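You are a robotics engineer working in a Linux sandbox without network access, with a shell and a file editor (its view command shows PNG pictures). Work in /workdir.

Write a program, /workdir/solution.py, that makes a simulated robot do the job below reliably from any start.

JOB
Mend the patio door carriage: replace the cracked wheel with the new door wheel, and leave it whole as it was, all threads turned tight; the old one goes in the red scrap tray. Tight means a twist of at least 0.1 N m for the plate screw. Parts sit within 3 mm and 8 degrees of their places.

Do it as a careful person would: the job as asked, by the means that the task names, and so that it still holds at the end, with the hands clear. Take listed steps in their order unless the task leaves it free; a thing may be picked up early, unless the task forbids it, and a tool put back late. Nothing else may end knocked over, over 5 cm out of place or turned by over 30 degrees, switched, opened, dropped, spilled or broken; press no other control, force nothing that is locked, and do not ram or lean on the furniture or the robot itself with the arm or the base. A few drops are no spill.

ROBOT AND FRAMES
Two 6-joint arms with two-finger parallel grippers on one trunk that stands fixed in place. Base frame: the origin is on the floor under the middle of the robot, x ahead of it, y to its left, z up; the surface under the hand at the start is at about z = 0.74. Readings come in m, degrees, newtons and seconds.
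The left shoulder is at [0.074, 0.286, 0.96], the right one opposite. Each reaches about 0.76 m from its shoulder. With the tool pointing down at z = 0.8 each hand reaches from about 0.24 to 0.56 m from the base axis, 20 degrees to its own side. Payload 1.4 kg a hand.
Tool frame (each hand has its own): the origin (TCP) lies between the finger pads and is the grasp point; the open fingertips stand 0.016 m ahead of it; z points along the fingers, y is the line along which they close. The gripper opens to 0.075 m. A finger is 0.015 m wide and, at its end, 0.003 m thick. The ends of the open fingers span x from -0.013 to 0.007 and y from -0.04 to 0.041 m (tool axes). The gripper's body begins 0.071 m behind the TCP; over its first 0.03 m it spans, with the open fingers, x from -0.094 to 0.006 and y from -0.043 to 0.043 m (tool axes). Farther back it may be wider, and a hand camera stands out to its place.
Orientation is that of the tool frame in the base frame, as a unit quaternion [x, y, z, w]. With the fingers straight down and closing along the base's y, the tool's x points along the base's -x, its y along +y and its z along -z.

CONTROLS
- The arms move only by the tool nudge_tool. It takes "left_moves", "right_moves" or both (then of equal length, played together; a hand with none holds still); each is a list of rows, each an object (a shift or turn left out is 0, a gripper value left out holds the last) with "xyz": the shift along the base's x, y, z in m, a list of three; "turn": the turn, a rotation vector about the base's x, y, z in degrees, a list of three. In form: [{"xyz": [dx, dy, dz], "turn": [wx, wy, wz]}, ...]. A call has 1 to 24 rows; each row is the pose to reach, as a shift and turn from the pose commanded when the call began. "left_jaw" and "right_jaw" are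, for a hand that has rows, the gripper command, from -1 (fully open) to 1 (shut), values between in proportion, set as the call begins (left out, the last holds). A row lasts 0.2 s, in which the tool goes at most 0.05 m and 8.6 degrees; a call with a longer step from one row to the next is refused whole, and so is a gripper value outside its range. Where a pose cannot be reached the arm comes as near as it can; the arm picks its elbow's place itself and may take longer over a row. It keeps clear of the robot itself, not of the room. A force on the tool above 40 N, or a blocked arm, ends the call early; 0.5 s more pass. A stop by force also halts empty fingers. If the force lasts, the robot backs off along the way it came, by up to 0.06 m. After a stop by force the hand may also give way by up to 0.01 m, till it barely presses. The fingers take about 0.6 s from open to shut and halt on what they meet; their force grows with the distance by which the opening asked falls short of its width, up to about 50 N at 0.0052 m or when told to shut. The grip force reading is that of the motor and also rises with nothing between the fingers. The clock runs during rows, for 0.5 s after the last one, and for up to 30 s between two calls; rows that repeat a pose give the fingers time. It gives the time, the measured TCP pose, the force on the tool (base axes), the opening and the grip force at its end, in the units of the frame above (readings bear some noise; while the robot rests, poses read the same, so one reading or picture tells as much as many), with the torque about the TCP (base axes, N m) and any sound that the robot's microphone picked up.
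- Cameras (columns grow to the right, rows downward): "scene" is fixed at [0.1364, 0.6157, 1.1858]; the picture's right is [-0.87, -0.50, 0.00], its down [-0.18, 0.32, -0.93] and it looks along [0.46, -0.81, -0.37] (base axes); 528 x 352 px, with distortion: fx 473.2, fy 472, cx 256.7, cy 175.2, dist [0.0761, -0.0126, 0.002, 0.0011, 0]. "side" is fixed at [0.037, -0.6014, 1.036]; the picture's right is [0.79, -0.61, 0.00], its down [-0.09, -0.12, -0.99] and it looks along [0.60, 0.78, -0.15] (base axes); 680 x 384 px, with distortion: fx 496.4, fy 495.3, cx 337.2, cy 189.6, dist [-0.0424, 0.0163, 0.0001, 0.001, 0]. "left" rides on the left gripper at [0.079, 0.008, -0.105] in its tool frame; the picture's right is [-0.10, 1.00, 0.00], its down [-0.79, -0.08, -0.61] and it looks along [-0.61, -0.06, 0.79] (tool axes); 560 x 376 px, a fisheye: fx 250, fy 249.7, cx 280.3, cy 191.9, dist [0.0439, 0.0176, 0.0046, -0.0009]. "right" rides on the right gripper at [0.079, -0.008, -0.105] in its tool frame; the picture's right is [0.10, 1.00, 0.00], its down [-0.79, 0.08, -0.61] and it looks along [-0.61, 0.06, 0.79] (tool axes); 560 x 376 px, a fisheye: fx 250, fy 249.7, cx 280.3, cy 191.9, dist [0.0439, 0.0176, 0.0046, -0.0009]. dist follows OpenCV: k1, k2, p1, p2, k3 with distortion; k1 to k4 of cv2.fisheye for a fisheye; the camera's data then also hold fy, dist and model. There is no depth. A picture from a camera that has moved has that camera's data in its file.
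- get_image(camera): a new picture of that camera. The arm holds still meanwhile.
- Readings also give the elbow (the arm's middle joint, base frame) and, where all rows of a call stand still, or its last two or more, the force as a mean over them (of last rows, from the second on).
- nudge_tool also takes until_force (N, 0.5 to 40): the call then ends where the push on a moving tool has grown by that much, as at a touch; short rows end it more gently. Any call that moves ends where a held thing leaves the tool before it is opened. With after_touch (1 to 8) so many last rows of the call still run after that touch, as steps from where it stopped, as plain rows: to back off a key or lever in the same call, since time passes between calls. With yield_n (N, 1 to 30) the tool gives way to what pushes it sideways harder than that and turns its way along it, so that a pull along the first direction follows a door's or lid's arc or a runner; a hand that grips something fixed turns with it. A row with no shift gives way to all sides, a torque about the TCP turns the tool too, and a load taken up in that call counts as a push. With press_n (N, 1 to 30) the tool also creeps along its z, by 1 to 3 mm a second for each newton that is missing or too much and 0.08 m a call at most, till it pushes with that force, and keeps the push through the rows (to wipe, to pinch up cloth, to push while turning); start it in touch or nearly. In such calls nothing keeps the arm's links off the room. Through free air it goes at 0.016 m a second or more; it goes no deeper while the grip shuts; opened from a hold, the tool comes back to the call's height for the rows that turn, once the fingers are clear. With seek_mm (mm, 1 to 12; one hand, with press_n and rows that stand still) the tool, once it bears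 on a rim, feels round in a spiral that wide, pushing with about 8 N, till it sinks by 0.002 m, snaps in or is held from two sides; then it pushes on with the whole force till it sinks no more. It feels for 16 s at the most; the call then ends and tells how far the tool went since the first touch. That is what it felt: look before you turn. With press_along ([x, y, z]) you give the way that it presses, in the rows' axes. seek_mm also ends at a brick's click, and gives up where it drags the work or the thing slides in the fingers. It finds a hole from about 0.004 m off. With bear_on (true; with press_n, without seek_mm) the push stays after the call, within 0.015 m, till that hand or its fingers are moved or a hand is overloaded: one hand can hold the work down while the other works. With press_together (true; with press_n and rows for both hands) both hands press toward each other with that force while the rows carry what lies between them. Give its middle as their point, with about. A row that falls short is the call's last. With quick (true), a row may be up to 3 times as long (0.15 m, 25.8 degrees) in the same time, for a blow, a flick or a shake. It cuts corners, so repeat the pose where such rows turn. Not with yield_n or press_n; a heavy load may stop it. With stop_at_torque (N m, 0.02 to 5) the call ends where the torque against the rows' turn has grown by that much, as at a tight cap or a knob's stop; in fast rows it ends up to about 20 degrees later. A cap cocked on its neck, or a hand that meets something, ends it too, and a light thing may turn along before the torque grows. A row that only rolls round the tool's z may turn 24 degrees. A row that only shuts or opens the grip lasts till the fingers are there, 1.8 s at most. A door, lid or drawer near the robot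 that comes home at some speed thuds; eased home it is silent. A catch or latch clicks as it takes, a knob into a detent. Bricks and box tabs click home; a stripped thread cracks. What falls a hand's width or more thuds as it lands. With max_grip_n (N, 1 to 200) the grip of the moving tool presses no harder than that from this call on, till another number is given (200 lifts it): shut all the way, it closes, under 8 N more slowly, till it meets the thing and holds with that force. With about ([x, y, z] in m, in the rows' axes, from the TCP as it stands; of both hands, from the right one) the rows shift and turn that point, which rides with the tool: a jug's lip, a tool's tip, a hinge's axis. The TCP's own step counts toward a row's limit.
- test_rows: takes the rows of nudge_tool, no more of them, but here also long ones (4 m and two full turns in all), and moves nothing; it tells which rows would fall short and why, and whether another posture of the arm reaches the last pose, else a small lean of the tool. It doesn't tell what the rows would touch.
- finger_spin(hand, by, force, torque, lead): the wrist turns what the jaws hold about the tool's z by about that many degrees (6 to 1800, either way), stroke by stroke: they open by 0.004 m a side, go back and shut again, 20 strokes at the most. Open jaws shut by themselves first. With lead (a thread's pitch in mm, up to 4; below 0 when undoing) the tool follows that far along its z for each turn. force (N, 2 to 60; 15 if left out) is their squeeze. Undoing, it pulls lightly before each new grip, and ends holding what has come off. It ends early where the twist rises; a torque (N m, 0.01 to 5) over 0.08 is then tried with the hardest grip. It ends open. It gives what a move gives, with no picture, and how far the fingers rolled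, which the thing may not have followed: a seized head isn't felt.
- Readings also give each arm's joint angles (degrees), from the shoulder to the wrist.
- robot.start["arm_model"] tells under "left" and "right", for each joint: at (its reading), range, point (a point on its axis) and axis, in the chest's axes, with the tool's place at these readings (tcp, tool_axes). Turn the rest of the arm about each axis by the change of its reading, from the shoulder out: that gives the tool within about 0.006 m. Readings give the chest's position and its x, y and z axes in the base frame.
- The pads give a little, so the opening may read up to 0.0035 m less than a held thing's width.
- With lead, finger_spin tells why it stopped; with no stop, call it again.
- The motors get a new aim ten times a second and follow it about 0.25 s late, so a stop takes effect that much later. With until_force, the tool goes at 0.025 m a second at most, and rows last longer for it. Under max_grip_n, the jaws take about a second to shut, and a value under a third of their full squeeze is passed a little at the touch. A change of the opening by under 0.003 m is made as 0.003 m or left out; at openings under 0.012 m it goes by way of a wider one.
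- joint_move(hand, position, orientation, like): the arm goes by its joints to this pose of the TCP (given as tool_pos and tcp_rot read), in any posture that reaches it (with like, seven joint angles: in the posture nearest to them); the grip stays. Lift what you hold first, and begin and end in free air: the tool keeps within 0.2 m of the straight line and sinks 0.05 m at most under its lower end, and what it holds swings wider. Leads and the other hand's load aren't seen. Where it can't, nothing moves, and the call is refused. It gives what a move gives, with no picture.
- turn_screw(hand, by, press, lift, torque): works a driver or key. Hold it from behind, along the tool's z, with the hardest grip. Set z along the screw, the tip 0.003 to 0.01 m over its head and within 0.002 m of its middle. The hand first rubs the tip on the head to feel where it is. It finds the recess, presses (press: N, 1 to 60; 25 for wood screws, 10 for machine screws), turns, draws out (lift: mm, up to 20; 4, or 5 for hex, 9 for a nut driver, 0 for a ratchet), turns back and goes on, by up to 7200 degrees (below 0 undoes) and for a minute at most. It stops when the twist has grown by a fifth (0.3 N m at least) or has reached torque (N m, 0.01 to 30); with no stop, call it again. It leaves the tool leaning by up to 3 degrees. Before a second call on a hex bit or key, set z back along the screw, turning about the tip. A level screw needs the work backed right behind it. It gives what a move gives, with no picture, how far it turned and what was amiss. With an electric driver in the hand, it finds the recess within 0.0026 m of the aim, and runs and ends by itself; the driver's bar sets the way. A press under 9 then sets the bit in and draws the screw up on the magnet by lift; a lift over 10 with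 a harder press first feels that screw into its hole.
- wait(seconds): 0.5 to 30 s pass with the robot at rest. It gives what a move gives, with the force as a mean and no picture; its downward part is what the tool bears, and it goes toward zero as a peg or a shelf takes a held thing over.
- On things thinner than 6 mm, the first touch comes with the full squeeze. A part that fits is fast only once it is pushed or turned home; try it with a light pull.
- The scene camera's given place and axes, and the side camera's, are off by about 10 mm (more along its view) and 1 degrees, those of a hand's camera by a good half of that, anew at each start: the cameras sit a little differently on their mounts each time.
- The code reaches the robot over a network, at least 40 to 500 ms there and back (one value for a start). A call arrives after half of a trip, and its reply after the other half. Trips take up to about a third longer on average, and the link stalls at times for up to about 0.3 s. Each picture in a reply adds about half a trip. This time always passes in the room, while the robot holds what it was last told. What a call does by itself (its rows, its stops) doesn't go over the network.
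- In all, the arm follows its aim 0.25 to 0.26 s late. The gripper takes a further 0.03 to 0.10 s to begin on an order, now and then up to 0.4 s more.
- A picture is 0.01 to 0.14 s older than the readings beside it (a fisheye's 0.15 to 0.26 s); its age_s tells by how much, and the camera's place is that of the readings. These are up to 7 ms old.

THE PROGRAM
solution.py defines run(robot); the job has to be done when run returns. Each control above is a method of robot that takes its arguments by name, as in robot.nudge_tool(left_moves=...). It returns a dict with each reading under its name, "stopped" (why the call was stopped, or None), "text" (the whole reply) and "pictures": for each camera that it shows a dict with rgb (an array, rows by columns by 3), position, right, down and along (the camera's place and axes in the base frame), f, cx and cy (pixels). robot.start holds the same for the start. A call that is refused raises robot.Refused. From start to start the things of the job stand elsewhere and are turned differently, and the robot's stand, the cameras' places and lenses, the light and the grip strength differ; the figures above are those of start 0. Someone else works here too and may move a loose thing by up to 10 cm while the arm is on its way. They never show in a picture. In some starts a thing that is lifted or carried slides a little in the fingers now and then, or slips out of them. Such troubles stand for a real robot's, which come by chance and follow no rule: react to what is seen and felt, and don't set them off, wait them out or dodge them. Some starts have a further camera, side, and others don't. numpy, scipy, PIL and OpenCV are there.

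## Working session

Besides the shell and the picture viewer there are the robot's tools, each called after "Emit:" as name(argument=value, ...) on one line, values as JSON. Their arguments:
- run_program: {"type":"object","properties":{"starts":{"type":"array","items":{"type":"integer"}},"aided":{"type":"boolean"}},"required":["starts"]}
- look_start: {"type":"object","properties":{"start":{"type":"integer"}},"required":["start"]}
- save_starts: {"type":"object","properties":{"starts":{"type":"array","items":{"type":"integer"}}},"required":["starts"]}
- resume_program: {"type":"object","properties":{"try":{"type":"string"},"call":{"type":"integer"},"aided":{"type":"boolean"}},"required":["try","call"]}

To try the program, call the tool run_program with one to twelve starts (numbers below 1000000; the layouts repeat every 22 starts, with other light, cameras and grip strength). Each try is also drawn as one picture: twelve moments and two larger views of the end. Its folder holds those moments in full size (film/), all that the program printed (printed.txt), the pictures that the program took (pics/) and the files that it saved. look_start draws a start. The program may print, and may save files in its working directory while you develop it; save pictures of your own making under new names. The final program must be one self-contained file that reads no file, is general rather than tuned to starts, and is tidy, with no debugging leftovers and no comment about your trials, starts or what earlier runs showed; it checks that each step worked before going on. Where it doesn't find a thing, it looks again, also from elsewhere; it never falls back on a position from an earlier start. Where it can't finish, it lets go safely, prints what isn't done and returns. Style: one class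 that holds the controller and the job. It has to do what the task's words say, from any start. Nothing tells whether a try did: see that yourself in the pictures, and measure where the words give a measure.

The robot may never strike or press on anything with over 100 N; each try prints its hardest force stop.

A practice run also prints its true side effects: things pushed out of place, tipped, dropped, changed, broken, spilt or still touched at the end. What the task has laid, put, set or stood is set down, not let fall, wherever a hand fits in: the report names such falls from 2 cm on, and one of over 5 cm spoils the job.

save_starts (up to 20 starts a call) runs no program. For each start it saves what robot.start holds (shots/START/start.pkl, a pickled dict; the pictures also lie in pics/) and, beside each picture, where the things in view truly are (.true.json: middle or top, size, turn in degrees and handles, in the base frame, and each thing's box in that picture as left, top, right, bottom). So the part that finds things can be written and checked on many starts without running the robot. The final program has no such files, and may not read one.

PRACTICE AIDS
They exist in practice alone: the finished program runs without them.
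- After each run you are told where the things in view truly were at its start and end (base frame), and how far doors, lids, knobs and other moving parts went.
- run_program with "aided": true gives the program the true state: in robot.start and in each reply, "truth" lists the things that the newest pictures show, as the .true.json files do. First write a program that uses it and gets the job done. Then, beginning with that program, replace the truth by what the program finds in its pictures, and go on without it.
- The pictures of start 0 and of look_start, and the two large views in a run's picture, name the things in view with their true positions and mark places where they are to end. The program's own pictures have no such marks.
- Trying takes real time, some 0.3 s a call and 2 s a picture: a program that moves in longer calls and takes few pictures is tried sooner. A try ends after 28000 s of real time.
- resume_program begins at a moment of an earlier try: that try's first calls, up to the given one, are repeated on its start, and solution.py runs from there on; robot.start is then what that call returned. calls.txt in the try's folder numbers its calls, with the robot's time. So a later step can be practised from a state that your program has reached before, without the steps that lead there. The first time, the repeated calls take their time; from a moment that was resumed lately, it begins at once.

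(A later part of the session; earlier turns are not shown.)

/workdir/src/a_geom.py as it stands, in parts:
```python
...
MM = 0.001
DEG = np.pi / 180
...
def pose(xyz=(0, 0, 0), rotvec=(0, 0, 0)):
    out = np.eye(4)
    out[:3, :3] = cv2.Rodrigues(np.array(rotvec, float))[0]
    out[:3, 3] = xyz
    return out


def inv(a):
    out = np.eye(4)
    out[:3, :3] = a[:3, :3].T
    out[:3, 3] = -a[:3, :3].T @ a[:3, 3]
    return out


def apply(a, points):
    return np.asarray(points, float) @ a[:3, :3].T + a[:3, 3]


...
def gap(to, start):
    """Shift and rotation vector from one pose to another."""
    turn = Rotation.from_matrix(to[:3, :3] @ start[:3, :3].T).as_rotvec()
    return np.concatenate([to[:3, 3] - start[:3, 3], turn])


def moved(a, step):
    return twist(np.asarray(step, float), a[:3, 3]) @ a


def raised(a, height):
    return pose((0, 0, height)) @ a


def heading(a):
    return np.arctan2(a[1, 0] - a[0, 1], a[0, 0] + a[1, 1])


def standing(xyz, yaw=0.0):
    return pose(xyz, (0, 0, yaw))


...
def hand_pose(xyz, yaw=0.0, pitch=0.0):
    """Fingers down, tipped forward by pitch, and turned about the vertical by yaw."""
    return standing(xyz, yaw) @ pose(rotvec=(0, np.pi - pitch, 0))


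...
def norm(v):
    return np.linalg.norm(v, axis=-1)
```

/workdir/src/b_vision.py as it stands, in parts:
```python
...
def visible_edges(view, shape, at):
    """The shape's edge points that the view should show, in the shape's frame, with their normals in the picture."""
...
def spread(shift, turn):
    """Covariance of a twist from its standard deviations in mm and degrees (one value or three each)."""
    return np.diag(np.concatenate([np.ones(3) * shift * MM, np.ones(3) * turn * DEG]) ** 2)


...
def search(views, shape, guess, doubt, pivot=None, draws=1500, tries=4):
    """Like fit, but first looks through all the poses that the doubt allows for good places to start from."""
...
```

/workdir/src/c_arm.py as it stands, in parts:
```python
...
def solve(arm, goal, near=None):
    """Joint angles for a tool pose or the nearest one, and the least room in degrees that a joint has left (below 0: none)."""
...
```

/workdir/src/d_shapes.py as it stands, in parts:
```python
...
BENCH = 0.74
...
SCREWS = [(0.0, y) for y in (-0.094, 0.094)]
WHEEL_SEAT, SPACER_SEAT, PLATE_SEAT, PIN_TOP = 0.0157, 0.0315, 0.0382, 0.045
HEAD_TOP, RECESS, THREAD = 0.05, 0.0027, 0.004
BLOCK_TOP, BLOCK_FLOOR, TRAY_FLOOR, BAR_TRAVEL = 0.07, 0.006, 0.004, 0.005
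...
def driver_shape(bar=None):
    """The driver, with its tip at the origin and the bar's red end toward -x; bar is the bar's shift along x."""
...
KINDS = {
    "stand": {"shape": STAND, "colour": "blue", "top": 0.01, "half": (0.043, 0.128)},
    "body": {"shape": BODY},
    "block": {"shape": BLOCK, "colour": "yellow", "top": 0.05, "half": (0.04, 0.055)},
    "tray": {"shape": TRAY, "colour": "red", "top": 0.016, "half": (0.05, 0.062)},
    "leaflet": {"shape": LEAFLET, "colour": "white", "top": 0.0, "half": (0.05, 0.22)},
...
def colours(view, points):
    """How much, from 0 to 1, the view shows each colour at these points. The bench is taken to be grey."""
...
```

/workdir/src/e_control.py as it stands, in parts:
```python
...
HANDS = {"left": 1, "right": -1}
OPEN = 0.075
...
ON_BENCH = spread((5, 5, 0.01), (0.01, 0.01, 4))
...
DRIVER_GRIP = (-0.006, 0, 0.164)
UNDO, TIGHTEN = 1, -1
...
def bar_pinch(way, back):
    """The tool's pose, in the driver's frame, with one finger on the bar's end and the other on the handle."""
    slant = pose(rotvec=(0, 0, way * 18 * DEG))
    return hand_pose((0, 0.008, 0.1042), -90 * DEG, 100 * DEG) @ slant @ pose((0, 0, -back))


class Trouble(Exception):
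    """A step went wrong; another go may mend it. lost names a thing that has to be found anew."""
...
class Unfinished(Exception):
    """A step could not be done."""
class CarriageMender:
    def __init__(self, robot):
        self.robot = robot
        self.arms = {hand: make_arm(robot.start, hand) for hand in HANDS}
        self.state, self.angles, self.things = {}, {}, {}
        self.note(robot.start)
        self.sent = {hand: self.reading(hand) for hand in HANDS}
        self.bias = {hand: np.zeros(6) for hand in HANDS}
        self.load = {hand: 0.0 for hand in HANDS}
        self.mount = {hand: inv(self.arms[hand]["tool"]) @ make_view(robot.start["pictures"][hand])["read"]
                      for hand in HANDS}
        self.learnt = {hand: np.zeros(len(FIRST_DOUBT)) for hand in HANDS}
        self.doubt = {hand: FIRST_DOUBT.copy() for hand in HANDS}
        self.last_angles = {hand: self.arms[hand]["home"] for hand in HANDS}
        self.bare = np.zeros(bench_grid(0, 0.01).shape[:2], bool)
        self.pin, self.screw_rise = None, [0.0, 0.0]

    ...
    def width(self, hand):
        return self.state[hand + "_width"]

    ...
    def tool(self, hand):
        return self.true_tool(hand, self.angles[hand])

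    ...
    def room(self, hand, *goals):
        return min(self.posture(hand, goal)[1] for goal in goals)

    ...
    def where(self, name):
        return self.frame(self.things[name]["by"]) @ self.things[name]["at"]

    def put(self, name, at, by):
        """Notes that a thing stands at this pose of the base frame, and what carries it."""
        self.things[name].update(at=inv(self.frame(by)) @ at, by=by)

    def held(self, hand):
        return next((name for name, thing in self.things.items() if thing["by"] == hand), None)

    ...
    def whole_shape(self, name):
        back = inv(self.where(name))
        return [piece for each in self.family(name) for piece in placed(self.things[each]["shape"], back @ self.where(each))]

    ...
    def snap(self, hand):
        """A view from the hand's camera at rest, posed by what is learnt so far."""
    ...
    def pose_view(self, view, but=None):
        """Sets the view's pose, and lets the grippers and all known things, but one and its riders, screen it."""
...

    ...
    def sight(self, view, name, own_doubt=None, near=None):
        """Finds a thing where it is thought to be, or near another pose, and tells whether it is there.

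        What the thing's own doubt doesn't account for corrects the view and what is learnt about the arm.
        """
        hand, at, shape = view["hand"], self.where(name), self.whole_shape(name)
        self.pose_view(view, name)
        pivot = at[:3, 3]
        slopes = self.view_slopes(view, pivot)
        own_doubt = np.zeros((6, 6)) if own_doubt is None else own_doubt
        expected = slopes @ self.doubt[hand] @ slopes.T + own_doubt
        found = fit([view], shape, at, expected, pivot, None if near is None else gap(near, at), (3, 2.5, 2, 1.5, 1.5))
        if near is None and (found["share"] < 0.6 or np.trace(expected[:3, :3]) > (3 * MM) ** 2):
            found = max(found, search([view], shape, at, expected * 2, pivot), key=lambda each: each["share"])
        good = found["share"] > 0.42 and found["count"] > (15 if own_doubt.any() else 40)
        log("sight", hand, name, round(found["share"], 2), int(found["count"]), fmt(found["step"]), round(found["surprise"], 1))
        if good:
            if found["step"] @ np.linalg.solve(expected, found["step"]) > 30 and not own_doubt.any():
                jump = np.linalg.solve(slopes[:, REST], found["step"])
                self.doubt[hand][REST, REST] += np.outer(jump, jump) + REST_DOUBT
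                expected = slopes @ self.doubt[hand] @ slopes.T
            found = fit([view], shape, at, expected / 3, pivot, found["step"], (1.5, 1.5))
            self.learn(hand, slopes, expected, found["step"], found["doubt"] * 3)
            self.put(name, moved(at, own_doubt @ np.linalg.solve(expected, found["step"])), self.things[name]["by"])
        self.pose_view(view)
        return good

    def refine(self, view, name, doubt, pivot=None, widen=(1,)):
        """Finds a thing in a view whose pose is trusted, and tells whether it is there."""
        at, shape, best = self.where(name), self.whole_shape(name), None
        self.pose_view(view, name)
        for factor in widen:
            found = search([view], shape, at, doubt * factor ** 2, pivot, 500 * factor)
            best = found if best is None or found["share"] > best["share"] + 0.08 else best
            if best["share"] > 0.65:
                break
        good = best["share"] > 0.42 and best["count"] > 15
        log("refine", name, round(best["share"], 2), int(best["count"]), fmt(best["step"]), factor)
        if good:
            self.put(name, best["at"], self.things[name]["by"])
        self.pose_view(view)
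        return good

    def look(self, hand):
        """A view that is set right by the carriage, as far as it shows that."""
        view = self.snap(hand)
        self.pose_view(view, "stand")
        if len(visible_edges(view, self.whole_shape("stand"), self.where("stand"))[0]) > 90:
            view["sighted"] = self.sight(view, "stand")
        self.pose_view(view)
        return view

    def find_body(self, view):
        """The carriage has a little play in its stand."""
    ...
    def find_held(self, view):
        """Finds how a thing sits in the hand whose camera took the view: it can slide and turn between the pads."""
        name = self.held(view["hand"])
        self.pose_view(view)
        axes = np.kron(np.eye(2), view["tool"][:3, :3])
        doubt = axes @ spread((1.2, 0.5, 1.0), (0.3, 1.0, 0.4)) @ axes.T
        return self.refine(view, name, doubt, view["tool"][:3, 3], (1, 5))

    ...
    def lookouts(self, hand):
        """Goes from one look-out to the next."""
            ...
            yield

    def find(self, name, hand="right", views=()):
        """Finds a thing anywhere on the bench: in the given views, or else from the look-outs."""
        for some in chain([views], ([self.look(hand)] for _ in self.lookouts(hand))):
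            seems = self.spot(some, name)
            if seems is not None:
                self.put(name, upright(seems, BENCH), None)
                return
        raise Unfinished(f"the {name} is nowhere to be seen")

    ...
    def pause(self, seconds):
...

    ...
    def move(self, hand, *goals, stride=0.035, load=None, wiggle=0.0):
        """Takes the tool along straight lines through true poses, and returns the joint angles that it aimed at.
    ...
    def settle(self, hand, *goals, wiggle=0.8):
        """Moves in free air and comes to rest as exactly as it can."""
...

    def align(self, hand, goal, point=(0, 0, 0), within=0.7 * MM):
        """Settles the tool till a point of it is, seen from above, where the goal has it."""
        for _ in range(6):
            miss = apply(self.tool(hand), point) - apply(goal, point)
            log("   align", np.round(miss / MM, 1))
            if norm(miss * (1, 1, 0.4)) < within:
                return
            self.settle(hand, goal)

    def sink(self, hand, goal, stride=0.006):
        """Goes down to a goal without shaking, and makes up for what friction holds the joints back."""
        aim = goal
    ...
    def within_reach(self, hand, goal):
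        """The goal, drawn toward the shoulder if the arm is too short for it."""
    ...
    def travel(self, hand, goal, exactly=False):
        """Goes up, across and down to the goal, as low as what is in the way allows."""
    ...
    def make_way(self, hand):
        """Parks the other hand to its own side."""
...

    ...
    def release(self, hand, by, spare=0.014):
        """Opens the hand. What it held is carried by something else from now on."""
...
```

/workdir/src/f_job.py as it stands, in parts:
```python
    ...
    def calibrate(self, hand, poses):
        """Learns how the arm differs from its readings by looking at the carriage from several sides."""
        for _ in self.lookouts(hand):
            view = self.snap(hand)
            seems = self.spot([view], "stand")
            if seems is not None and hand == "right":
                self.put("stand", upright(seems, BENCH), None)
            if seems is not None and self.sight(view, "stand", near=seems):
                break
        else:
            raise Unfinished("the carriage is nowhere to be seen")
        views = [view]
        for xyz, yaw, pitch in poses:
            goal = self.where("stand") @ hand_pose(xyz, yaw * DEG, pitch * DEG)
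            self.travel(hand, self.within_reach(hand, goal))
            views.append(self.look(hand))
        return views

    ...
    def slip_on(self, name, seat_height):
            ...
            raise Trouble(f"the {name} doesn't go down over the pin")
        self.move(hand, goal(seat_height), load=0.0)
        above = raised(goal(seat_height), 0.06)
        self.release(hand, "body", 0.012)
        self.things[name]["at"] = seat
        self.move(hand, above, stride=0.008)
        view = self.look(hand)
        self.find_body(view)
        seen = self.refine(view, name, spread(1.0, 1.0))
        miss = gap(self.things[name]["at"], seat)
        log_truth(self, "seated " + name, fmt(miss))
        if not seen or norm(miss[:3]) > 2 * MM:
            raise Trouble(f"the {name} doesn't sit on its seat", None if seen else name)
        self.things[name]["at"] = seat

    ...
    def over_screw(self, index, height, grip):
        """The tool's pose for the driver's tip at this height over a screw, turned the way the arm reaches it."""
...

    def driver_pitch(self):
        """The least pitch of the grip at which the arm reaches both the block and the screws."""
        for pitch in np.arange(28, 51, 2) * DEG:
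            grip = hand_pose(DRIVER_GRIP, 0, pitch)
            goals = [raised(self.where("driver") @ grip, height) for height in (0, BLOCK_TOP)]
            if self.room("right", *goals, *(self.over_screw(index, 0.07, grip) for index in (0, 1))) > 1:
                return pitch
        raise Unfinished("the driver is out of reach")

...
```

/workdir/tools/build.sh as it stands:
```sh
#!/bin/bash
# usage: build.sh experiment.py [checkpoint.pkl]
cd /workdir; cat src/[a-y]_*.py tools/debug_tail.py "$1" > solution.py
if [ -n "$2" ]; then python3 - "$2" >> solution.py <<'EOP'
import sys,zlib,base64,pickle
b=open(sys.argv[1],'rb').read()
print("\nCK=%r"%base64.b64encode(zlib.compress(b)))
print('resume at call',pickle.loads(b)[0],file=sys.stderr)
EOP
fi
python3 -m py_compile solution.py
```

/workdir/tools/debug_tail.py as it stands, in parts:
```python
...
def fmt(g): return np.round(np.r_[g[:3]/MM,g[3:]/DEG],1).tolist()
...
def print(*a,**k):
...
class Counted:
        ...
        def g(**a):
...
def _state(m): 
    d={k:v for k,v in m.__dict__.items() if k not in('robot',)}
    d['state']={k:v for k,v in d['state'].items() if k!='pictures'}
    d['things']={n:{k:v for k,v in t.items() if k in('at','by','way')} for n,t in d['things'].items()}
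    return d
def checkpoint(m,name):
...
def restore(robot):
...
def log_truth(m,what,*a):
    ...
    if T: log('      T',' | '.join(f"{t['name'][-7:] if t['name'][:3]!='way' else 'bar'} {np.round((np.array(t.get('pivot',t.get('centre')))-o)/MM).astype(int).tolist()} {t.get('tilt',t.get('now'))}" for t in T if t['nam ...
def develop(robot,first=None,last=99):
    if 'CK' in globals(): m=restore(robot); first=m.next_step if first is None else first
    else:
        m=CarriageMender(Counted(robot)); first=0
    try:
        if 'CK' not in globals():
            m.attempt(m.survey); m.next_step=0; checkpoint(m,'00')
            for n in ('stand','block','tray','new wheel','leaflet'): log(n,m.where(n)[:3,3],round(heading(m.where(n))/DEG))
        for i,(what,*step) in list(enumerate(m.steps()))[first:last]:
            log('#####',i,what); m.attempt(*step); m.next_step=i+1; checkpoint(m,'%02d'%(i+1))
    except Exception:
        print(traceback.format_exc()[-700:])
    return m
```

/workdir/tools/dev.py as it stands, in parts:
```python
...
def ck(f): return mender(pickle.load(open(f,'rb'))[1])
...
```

View /workdir/view/a.png

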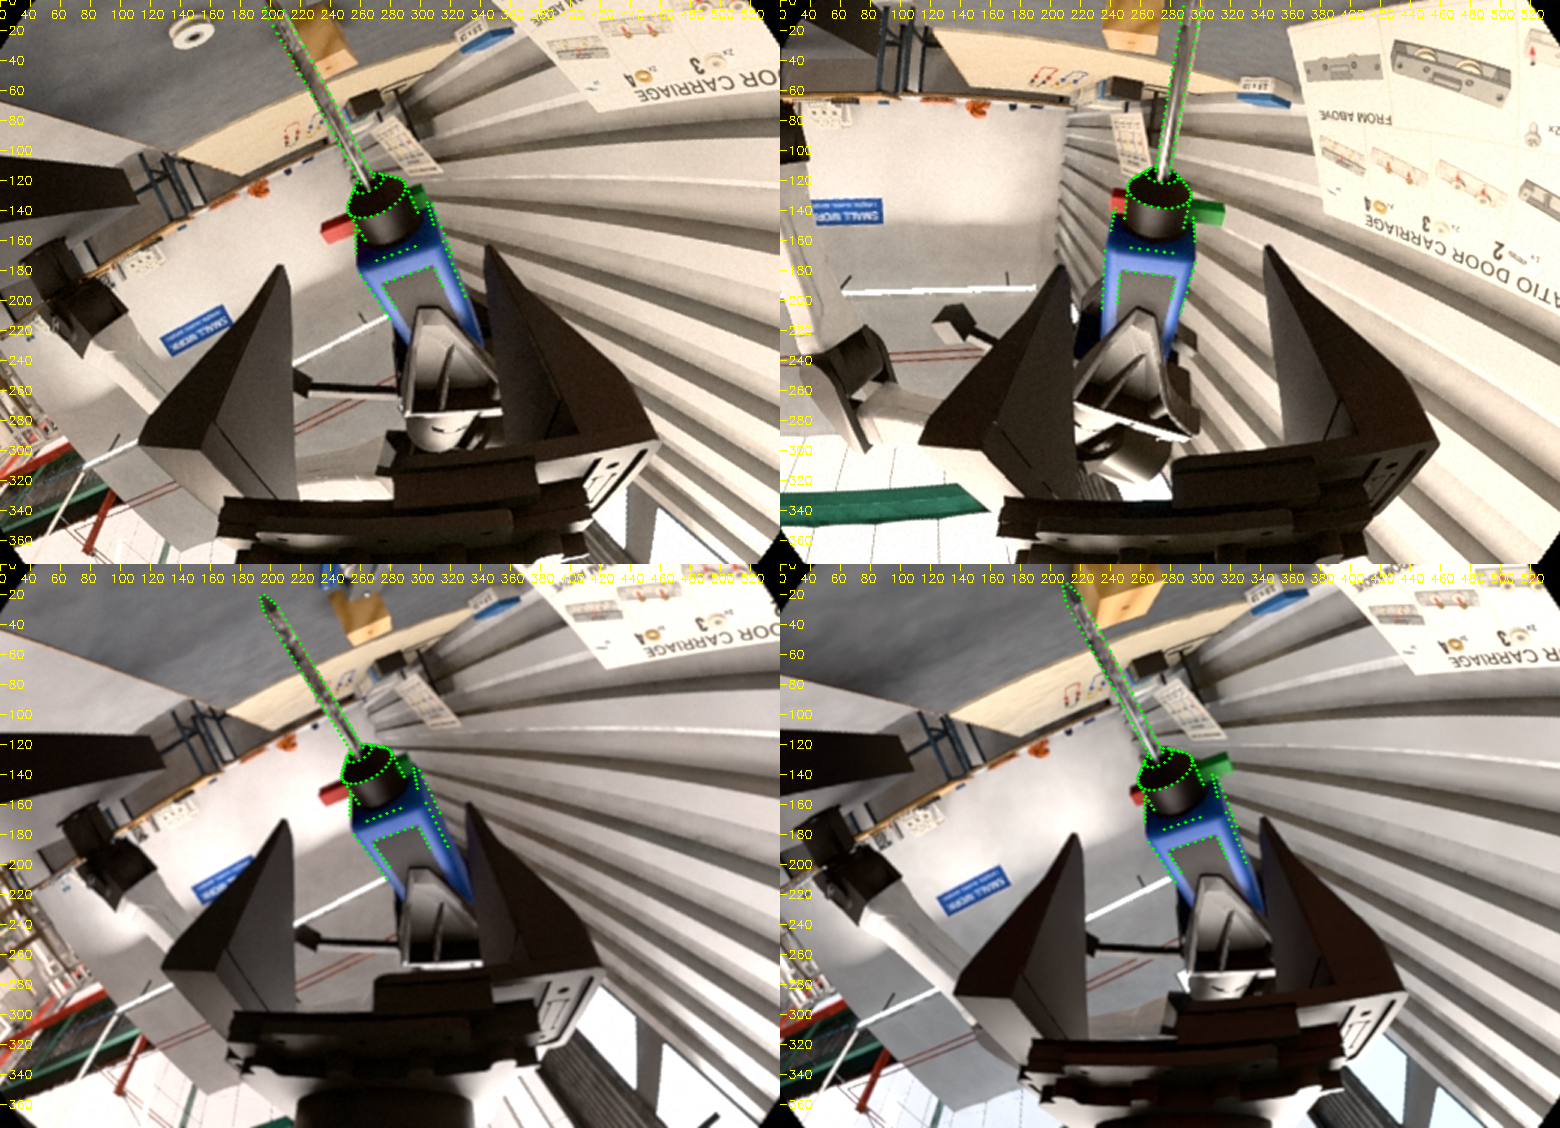

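```bash
cd /workdir; python3 - <<'EOP'
p='src/e_control.py'; s=open(p).read()
a=s.index('    def refine('); b=s.index('    def look(')
s=s[:a]+'''    def refine(self, views, name, doubt, pivot=None, widen=(1,)):
        """Finds a thing in views whose poses are trusted, and tells whether it is there."""
        at, shape, best = self.where(name), self.whole_shape(name), None
        for view in views:
            self.pose_view(view, name)
        for factor in widen:
            found = search(views, shape, at, doubt * factor ** 2, pivot, 500 * factor)
            best = found if best is None or found["share"] > best["share"] + 0.08 else best
            if best["share"] > 0.65:
                break
        good = best["share"] > 0.42 and best["count"] > 15
        log("refine", name, len(views), round(best["share"], 2), int(best["count"]), fmt(best["step"]), factor)
        if good:
            self.put(name, best["at"], self.things[name]["by"])
        return good

'''+s[b:]
s=s.replace('return self.refine(view, name, doubt, view["tool"][:3, 3], (1, 5))','return self.refine([view], name, doubt, view["tool"][:3, 3], (1, 5))')
s=s.replace('''        view = self.snap(hand)
        self.pose_view(view, "stand")
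        if len(visible_edges(view, self.whole_shape("stand"), self.where("stand"))[0]) > 90:
            view["sighted"] = self.sight(view, "stand")
        self.pose_view(view)
        return view
''','''        view = self.snap(hand)
        if self.edges_shown(view, "stand") > 90:
            self.sight(view, "stand")
        return view

    def edges_shown(self, view, name):
        """How many of a thing's edge points the view ought to show."""
        self.pose_view(view, name)
        return len(visible_edges(view, self.whole_shape(name), self.where(name))[0])
''')
s=s.replace('''            self.put(name, moved(at, own_doubt @ np.linalg.solve(expected, found["step"])), self.things[name]["by"])
        self.pose_view(view)
''','''            self.put(name, moved(at, own_doubt @ np.linalg.solve(expected, found["step"])), self.things[name]["by"])
        self.pose_view(view)
''')
s=s.replace('''        """Finds a thing anywhere on the bench: in the given views, or else from the look-outs."""
''','''        """Finds a thing anywhere on the bench: in the given views, or else from the look-outs."""
        if name == "driver":
            self.things[name].update(at=pose((0, 0, BLOCK_FLOOR)), by="block")
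            name = "block"
''')
s=s.replace('''            if norm(miss * (1, 1, 0.4)) < within:
                return
            self.settle(hand, goal)
''','''            if norm(miss * (1, 1, 0.4)) < within:
                return
            self.settle(hand, goal)
        if norm(miss * (1, 1, 0.4)) > within + 3 * MM:
            raise Trouble("the hand doesn't get to its place")
''')
open(p,'w').write(s)

p='src/f_job.py'; s=open(p).read()
s=s.replace('seen = self.refine(view, name, spread(1.0, 1.0))','seen = self.refine([view], name, spread(1.0, 1.0))')
a=s.index('    def driver_pitch(')
s=s[:a]+'''    def driver_grip(self):
        """The grip with the least pitch at which the arm reaches both the block and the screws."""
        for pitch in np.arange(28, 51, 2) * DEG:
            grip = hand_pose(DRIVER_GRIP, 0, pitch)
            goals = [raised(self.where("driver") @ grip, height) for height in (0, BLOCK_TOP + 0.012)]
            if self.room("right", *goals, *(self.over_screw(index, 0.08, grip) for index in (0, 1))) > 1:
                return grip
        raise Unfinished("the driver is out of reach")

    def see_driver(self, back):
        """Looks at the driver in its block, with the hand this far from gripping it."""
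        self.travel("right", self.where("driver") @ pose(back) @ self.driver_grip(), exactly=True)
        view = self.look("right")
        if not self.sight(view, "block", ON_BENCH):
            raise Trouble("the block is not where it was", "block")
        if not self.refine([view], "driver", spread((1, 1, 0.3), (0.7, 0.7, 3)), widen=(1, 3)):
            raise Trouble("the driver is not seen in its block")

    def take_driver(self):
        if self.held("right") == "driver":
            return
        self.make_way("right")
        self.grip("right", OPEN)
        for back in ((-0.11, 0, 0.03), (-0.055, 0, 0.02)):
            self.see_driver(back)
        goal = self.where("driver") @ self.driver_grip()
        self.settle("right", goal, wiggle=0.6)
        if abs(self.grip("right", 0) - KINDS["driver"]["width"]) > 3 * MM:
            self.grip("right", OPEN)
            self.move("right", goal @ pose((0, 0, -0.06)))
            raise Trouble("the fingers missed the driver", "block")
        self.put("driver", self.where("driver"), "right")
        here = self.tool("right")
        self.move("right", here, self.within_reach("right", raised(here, BLOCK_TOP + 0.012)), stride=0.012,
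                  load=KINDS["driver"]["weight"])
        log_truth(self, "lifted driver")

    def side_pose(self, point):
        """A pose from which the left hand's camera sees the driver from the side, with its tip at this point."""
        for away in (0.11, 0.15, 0.2, 0.25, 0.3, 0.35):
            for yaw in (-75, -62, -50):
                goal = standing((*point[:2], 0.9), yaw * DEG) @ hand_pose((-away, 0, 0), 0, 55 * DEG)
                if self.room("left", goal) > 2:
                    return goal
        return None

    def watch_driver(self, work):
        """Returns the place of the held driver's tip in the frame of the work, as both hands' cameras see it."""
        goal = self.side_pose(self.where("driver")[:3, 3])
        if goal is not None and norm(gap(goal, self.tool("left"))[:3]) > 0.06:
            self.travel("left", goal)
        views = [self.look(hand) for hand in HANDS]
        for view, doubt in zip(views, (ON_BENCH / 4, None)):
            if work == "block" and self.edges_shown(view, work) > 40:
                self.sight(view, work, doubt)
        if not self.refine(views, "driver", spread(2, 1), self.tool("right")[:3, 3], (1, 3)):
            raise Trouble("the driver can't be made out in the hand")
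        log_truth(self, "watched")
        return (inv(self.where(work)) @ self.where("driver"))[:3, 3]

    def stow_driver(self):
        def goal(height, back=0.0):
            return self.where("block") @ pose((-back, 0, height)) @ inv(self.things["driver"]["at"])

        if self.held("right") == "driver":
            self.make_way("right")
            self.travel("right", self.within_reach("right", goal(BLOCK_TOP + 0.02, 0.07)), exactly=True)
            view = self.look("right")
            self.find_held(view)
            if not self.sight(view, "block", ON_BENCH):
                raise Trouble("the block is not where it was", "block")
            self.travel("right", self.within_reach("right", goal(BLOCK_TOP + 0.016)), exactly=True)
            self.watch_driver("block")
            self.align("right", goal(BLOCK_TOP + 0.006), self.things["driver"]["at"][:3, 3], 1.2 * MM)
            self.move("right", goal(BLOCK_TOP - 0.016), stride=0.006)
            tip = self.watch_driver("block")
            log("in the block", np.round(tip / MM, 1))
            if tip[2] > BLOCK_TOP - 0.006 or norm(tip[:2]) > 0.007:
                raise Trouble("the driver doesn't go into its hole")
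            self.make_way("right")
            self.move("right", goal(BLOCK_FLOOR + 0.002), stride=0.012)
            self.move("right", goal(BLOCK_FLOOR), load=0.0)
            here = self.tool("right")
            self.release("right", "block", OPEN)
            self.things["driver"]["at"] = standing((0, 0, BLOCK_FLOOR), heading(self.things["driver"]["at"]))
            self.move("right", here @ pose((0, 0, -0.035)))
        self.see_driver((-0.09, 0, 0.04))
        log_truth(self, "stowed")

    def bar_shows(self, view):
        """Which way the bar is set, by the coloured end that stands far out; 0 if neither does."""
        ends = apply(self.where("driver"), [[(side * x, 0.004, 0.1025) for x in (0.0235, 0.025, 0.0265)] for side in (-1, 1)])
        red, green = (colours(view, end)[colour].mean() for end, colour in zip(ends, ("red", "green")))
        log("bar", red, green)
        return 0 if abs(red - green) < 0.3 else UNDO if green > red else TIGHTEN

    def set_bar(self, way):
        """The left hand squeezes the driver's bar over: red end in to undo, green end in to tighten."""
        self.take_driver()
        driver = self.things["driver"]
        shown = standing((0.43, -0.03, 1.03), 20 * DEG) @ pose(rotvec=(25 * DEG, 0, 0)) @ pose((0, 0, -DRIVER_GRIP[2]))
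        self.travel("right", shown @ inv(driver["at"]), exactly=True)
        self.find_held(self.snap("right"))
        in_hand, driver["shape"] = driver["at"], driver_shape()
        self.grip("left", OPEN)
        self.move("left", self.where("driver") @ bar_pinch(way, 0.13))
        try:
            for force in (6, 15, 30, None):
                self.settle("left", self.where("driver") @ bar_pinch(way, 0.05))
                view = self.snap("left")
                if not self.refine([view], "driver", spread(3, 1.5), self.tool("right")[:3, 3], (1, 3)):
                    raise Trouble("the left hand can't make out the driver")
                if self.bar_shows(view) == way:
                    driver["shape"] = driver_shape(way * BAR_TRAVEL)
                    return
                if force:
                    self.align("left", self.where("driver") @ bar_pinch(way, 0.045), within=1.5 * MM)
                    self.move("left", self.where("driver") @ bar_pinch(way, 0), stride=0.01)
                    log_truth(self, "at the bar")
                    self.grip("left", 0, force)
                    log_truth(self, "pinched", self.width("left"))
                    self.grip("left", OPEN)
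                    self.move("left", self.where("driver") @ bar_pinch(way, 0.04), stride=0.015)
            raise Trouble("the bar doesn't go over")
        finally:
            self.move("left", self.where("driver") @ bar_pinch(way, 0.13))
            driver["at"] = in_hand
            self.make_way("right")

    def bit_goal(self, index, height, back=0.0, turn=0.0):
        """The tool's pose for the bit at this height over where it sits in a tight screw."""
        grip = standing((-back, 0, 0), turn) @ inv(self.things["driver"]["at"])
        return self.over_screw(index, HEAD_TOP - RECESS + height, grip)

    def bit(self, index):
        """How far the bit is from where it sits in a tight screw."""
        return (inv(self.where("body")) @ self.where("driver"))[:3, 3] - (*SCREWS[index], HEAD_TOP - RECESS)

    def set_bit(self, index):
        """Sets the bit lightly in a screw's recess."""
        rise = self.screw_rise[index]
        self.make_way("right")
        self.travel("right", self.bit_goal(index, 0.032, 0.06), exactly=True)
        view = self.look("right")
        self.find_body(view)
        self.find_held(view)
        self.travel("right", self.bit_goal(index, rise + 0.016), exactly=True)
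        for within in (1.2 * MM, 0.8 * MM):
            self.watch_driver("body")
            self.align("right", self.bit_goal(index, rise + 0.0065), self.things["driver"]["at"][:3, 3], within)
        log_truth(self, "over the screw")
        self.move("right", self.bit_goal(index, rise - 0.0005), stride=0.003)
        log_truth(self, "down")
        self.move("right", self.bit_goal(index, rise), load=KINDS["driver"]["weight"] - 2.5)
        log_truth(self, "set in")
        self.watch_driver("body")
        if norm(self.bit(index)[:2]) > 2.2 * MM:
            raise Trouble("the bit missed the recess")

    def draw_bit(self, index, way):
        """Takes the bit out of a screw. After tightening it is wedged till the twist is taken off it."""
        height = self.bit(index)[2]
        for turn in (4, 2, 6, 0, 8) if way == TIGHTEN else (0,):
            self.move("right", self.bit_goal(index, height, turn=turn * DEG), load=KINDS["driver"]["weight"] - 1)
            self.move("right", self.bit_goal(index, height + 0.008, turn=turn * DEG), stride=0.004,
                      load=KINDS["driver"]["weight"], wiggle=0.5 if way == TIGHTEN else 0)
            log_truth(self, "drawn", turn, self.state["right_torque"], self.state["right_wrist_force"])
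            if self.bit(index)[2] > height + 0.004:
                break
        self.move("right", self.bit_goal(index, 0.03), stride=0.008)

    def turn_screw(self, index, way):
        """Presses on a screw, which makes the driver run, till the screw is out of its thread or the clutch trips."""
        self.set_bit(index)
        self.move("right", self.bit_goal(index, THREAD / 2), load=KINDS["driver"]["weight"] - 14)
        track, tripped, steady = [], False, False
        while len(track) < 20 and not tripped and not steady:
            track.append(self.bit(index))
            log_truth(self, "running", self.state["right_torque"], self.state["right_wrist_force"])
            tripped = way == TIGHTEN and "click" in self.state["text"]
            steady = len(track) > 5 and np.ptp(track[-4 if way == UNDO else -6:], axis=0).max() < 0.6 * MM
            if norm((track[-1] - track[0])[:2]) > 3 * MM:
                break
            self.pause(0.5)
        tight = tripped or self.state["right_torque"][2] > 0.15
        self.move("right", self.bit_goal(index, track[-1][2] + 0.001), load=KINDS["driver"]["weight"] - 2)
        try:
            self.watch_driver("body")
            end = self.bit(index)
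            log_truth(self, "eased", np.round(end / MM, 1), tripped, steady, tight)
        finally:
            self.draw_bit(index, way)
        log_truth(self, "off the screw")
        done = steady and end[2] > 0.6 * THREAD if way == UNDO else tight and end[2] < 0.4 * THREAD
        if not done or norm(end[:2]) > 2.7 * MM:
            raise Trouble("the screw didn't go all the way")
        self.screw_rise[index] = THREAD if way == UNDO else 0.0

    def turn_screws(self, way):
        """Undoes or tightens both screws. After trouble with one of them, the other comes first."""
        self.take_driver()
        for index in list(self.screw_order):
            if (self.screw_rise[index] > 0) == (way == TIGHTEN):
                self.screw_order = [1 - index, index]
                self.turn_screw(index, way)
        self.screw_order = [0, 1]

    # ------------------------------------------------------------ the job

    def take_stock(self):
        """Looks whether the loose things still stand where they did."""
        next(self.lookouts("right"))
        view = self.look("right")
        for name in ("block", "tray", "new wheel"):
            if self.edges_shown(view, name) > 40 and not self.sight(view, name, ON_BENCH):
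                self.find(name, views=[view])

    def back_off(self):
        """Lifts both hands off the work."""
        for hand in HANDS:
            name, here = self.held(hand), self.tool(hand)
            self.load[hand] = KINDS[name]["weight"] if name else 0.0
            if (self.where(name) if name else here)[2, 3] < BENCH + 0.08:
                self.move(hand, here, self.within_reach(hand, raised(here, 0.035)), stride=0.01)

    def park(self):
        for hand in HANDS:
            self.make_way(hand)

    def attempt(self, step, *arguments):
        trouble = None
        for _ in range(6):
            try:
                if trouble:
                    self.back_off()
                    if trouble.lost:
                        self.find(trouble.lost, "left" if self.held("left") else "right")
                return step(*arguments)
            except Trouble as error:
                print(f"Trying again: {error}.")
                trouble = error
        raise Unfinished(str(trouble))

    def steps(self):
        return [("find the carriage and the things round it", self.survey),
                ("set the driver to undo", self.set_bar, UNDO),
                ("undo the plate's screws", self.turn_screws, UNDO),
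                ("put the driver down", self.stow_driver),
                ("look over the bench", self.take_stock),
                ("take the plate off", self.take_off, "plate", (-0.12, -0.02, 0)),
                ("take the spacer off", self.take_off, "spacer", (-0.1, 0.13, 0)),
                ("scrap the cracked wheel", self.scrap, "cracked wheel"),
                ("fit the new wheel", self.slip_on, "new wheel", WHEEL_SEAT),
                ("fit the spacer", self.slip_on, "spacer", SPACER_SEAT),
                ("fit the plate", self.slip_on, "plate", PLATE_SEAT),
                ("set the driver to tighten", self.set_bar, TIGHTEN),
                ("tighten the plate's screws", self.turn_screws, TIGHTEN),
                ("put the driver back", self.stow_driver),
                ("take the hands away", self.park)]

    def let_go(self):
        """Puts down whatever the hands hold, as well as can be, and takes them away."""
        steps = [(self.back_off,)]
        for name in filter(None, map(self.held, HANDS)):
            steps.append((self.stow_driver,) if name == "driver" else (self.lay_aside, name, self.where(name)[:3, 3]))
        for step in steps + [(self.park,)]:
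            try:
                self.attempt(*step)
            except (Unfinished, self.robot.Refused) as error:
                print(f"While letting go: {error}.")

    def work(self):
        steps = self.steps()
        for count, (_, *step) in enumerate(steps):
            try:
                self.attempt(*step)
            except (Unfinished, self.robot.Refused) as error:
                print(f"Stopping: {error}. Not done: {', '.join(each[0] for each in steps[count:-1])}.")
                self.let_go()
                return
        print("The carriage is mended.")


def run(robot):
    CarriageMender(robot).work()
'''
open(p,'w').write(s)
p='src/e_control.py'; s=open(p).read()
s=s.replace('self.pin, self.screw_rise = None, [0.0, 0.0]','self.pin, self.screw_rise, self.screw_order = None, [0.0, 0.0], [0, 1]')
open(p,'w').write(s)

p='tools/debug_tail.py'; s=open(p).read()
s=s.replace("if k in('at','by','way')}","if k in('at','by','way') or (n,k)==('driver','shape')}")
a=s.index('def develop(')
s=s[:a]+'''def develop(robot,first=None,last=99):
    if 'CK' in globals(): m=restore(robot); first=m.next_step if first is None else first
    else:
        m=CarriageMender(Counted(robot)); first=0
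    try:
        for i,(what,*step) in list(enumerate(m.steps()))[first:last]:
            log('#####',i,what); m.attempt(*step); m.next_step=i+1; checkpoint(m,'%02d'%(i+1))
            if i==0:
                for n in ('stand','block','tray','new wheel','leaflet'): log(n,m.where(n)[:3,3],round(heading(m.where(n))/DEG))
    except Exception as e:
        print(traceback.format_exc()[-400:] if not isinstance(e,Unfinished) else 'Unfinished: %s'%e)
    return m
'''
open(p,'w').write(s)
EOP
cat exp/full.py; tools/build.sh exp/full.py; cat > /tmp/a.py <<'EOP'
exec(open('/workdir/tools/dev.py').read())
def log(*a): pass
for r in ('027_start3','027_start4','027_start17','027_start6'):
    m=ck(f'runs/{r}/ck_00.pkl'); g=m.driver_grip(); print(r,np.degrees(np.arccos(-g[2,2])))
EOP
python3 /tmp/a.py
```

```text
def run(robot):
    develop(robot,None,LAST)
LAST=16
027_start3 40.000000000000014
027_start4 27.999999999999996
027_start17 42.00000000000002
027_start6 29.999999999999993
```

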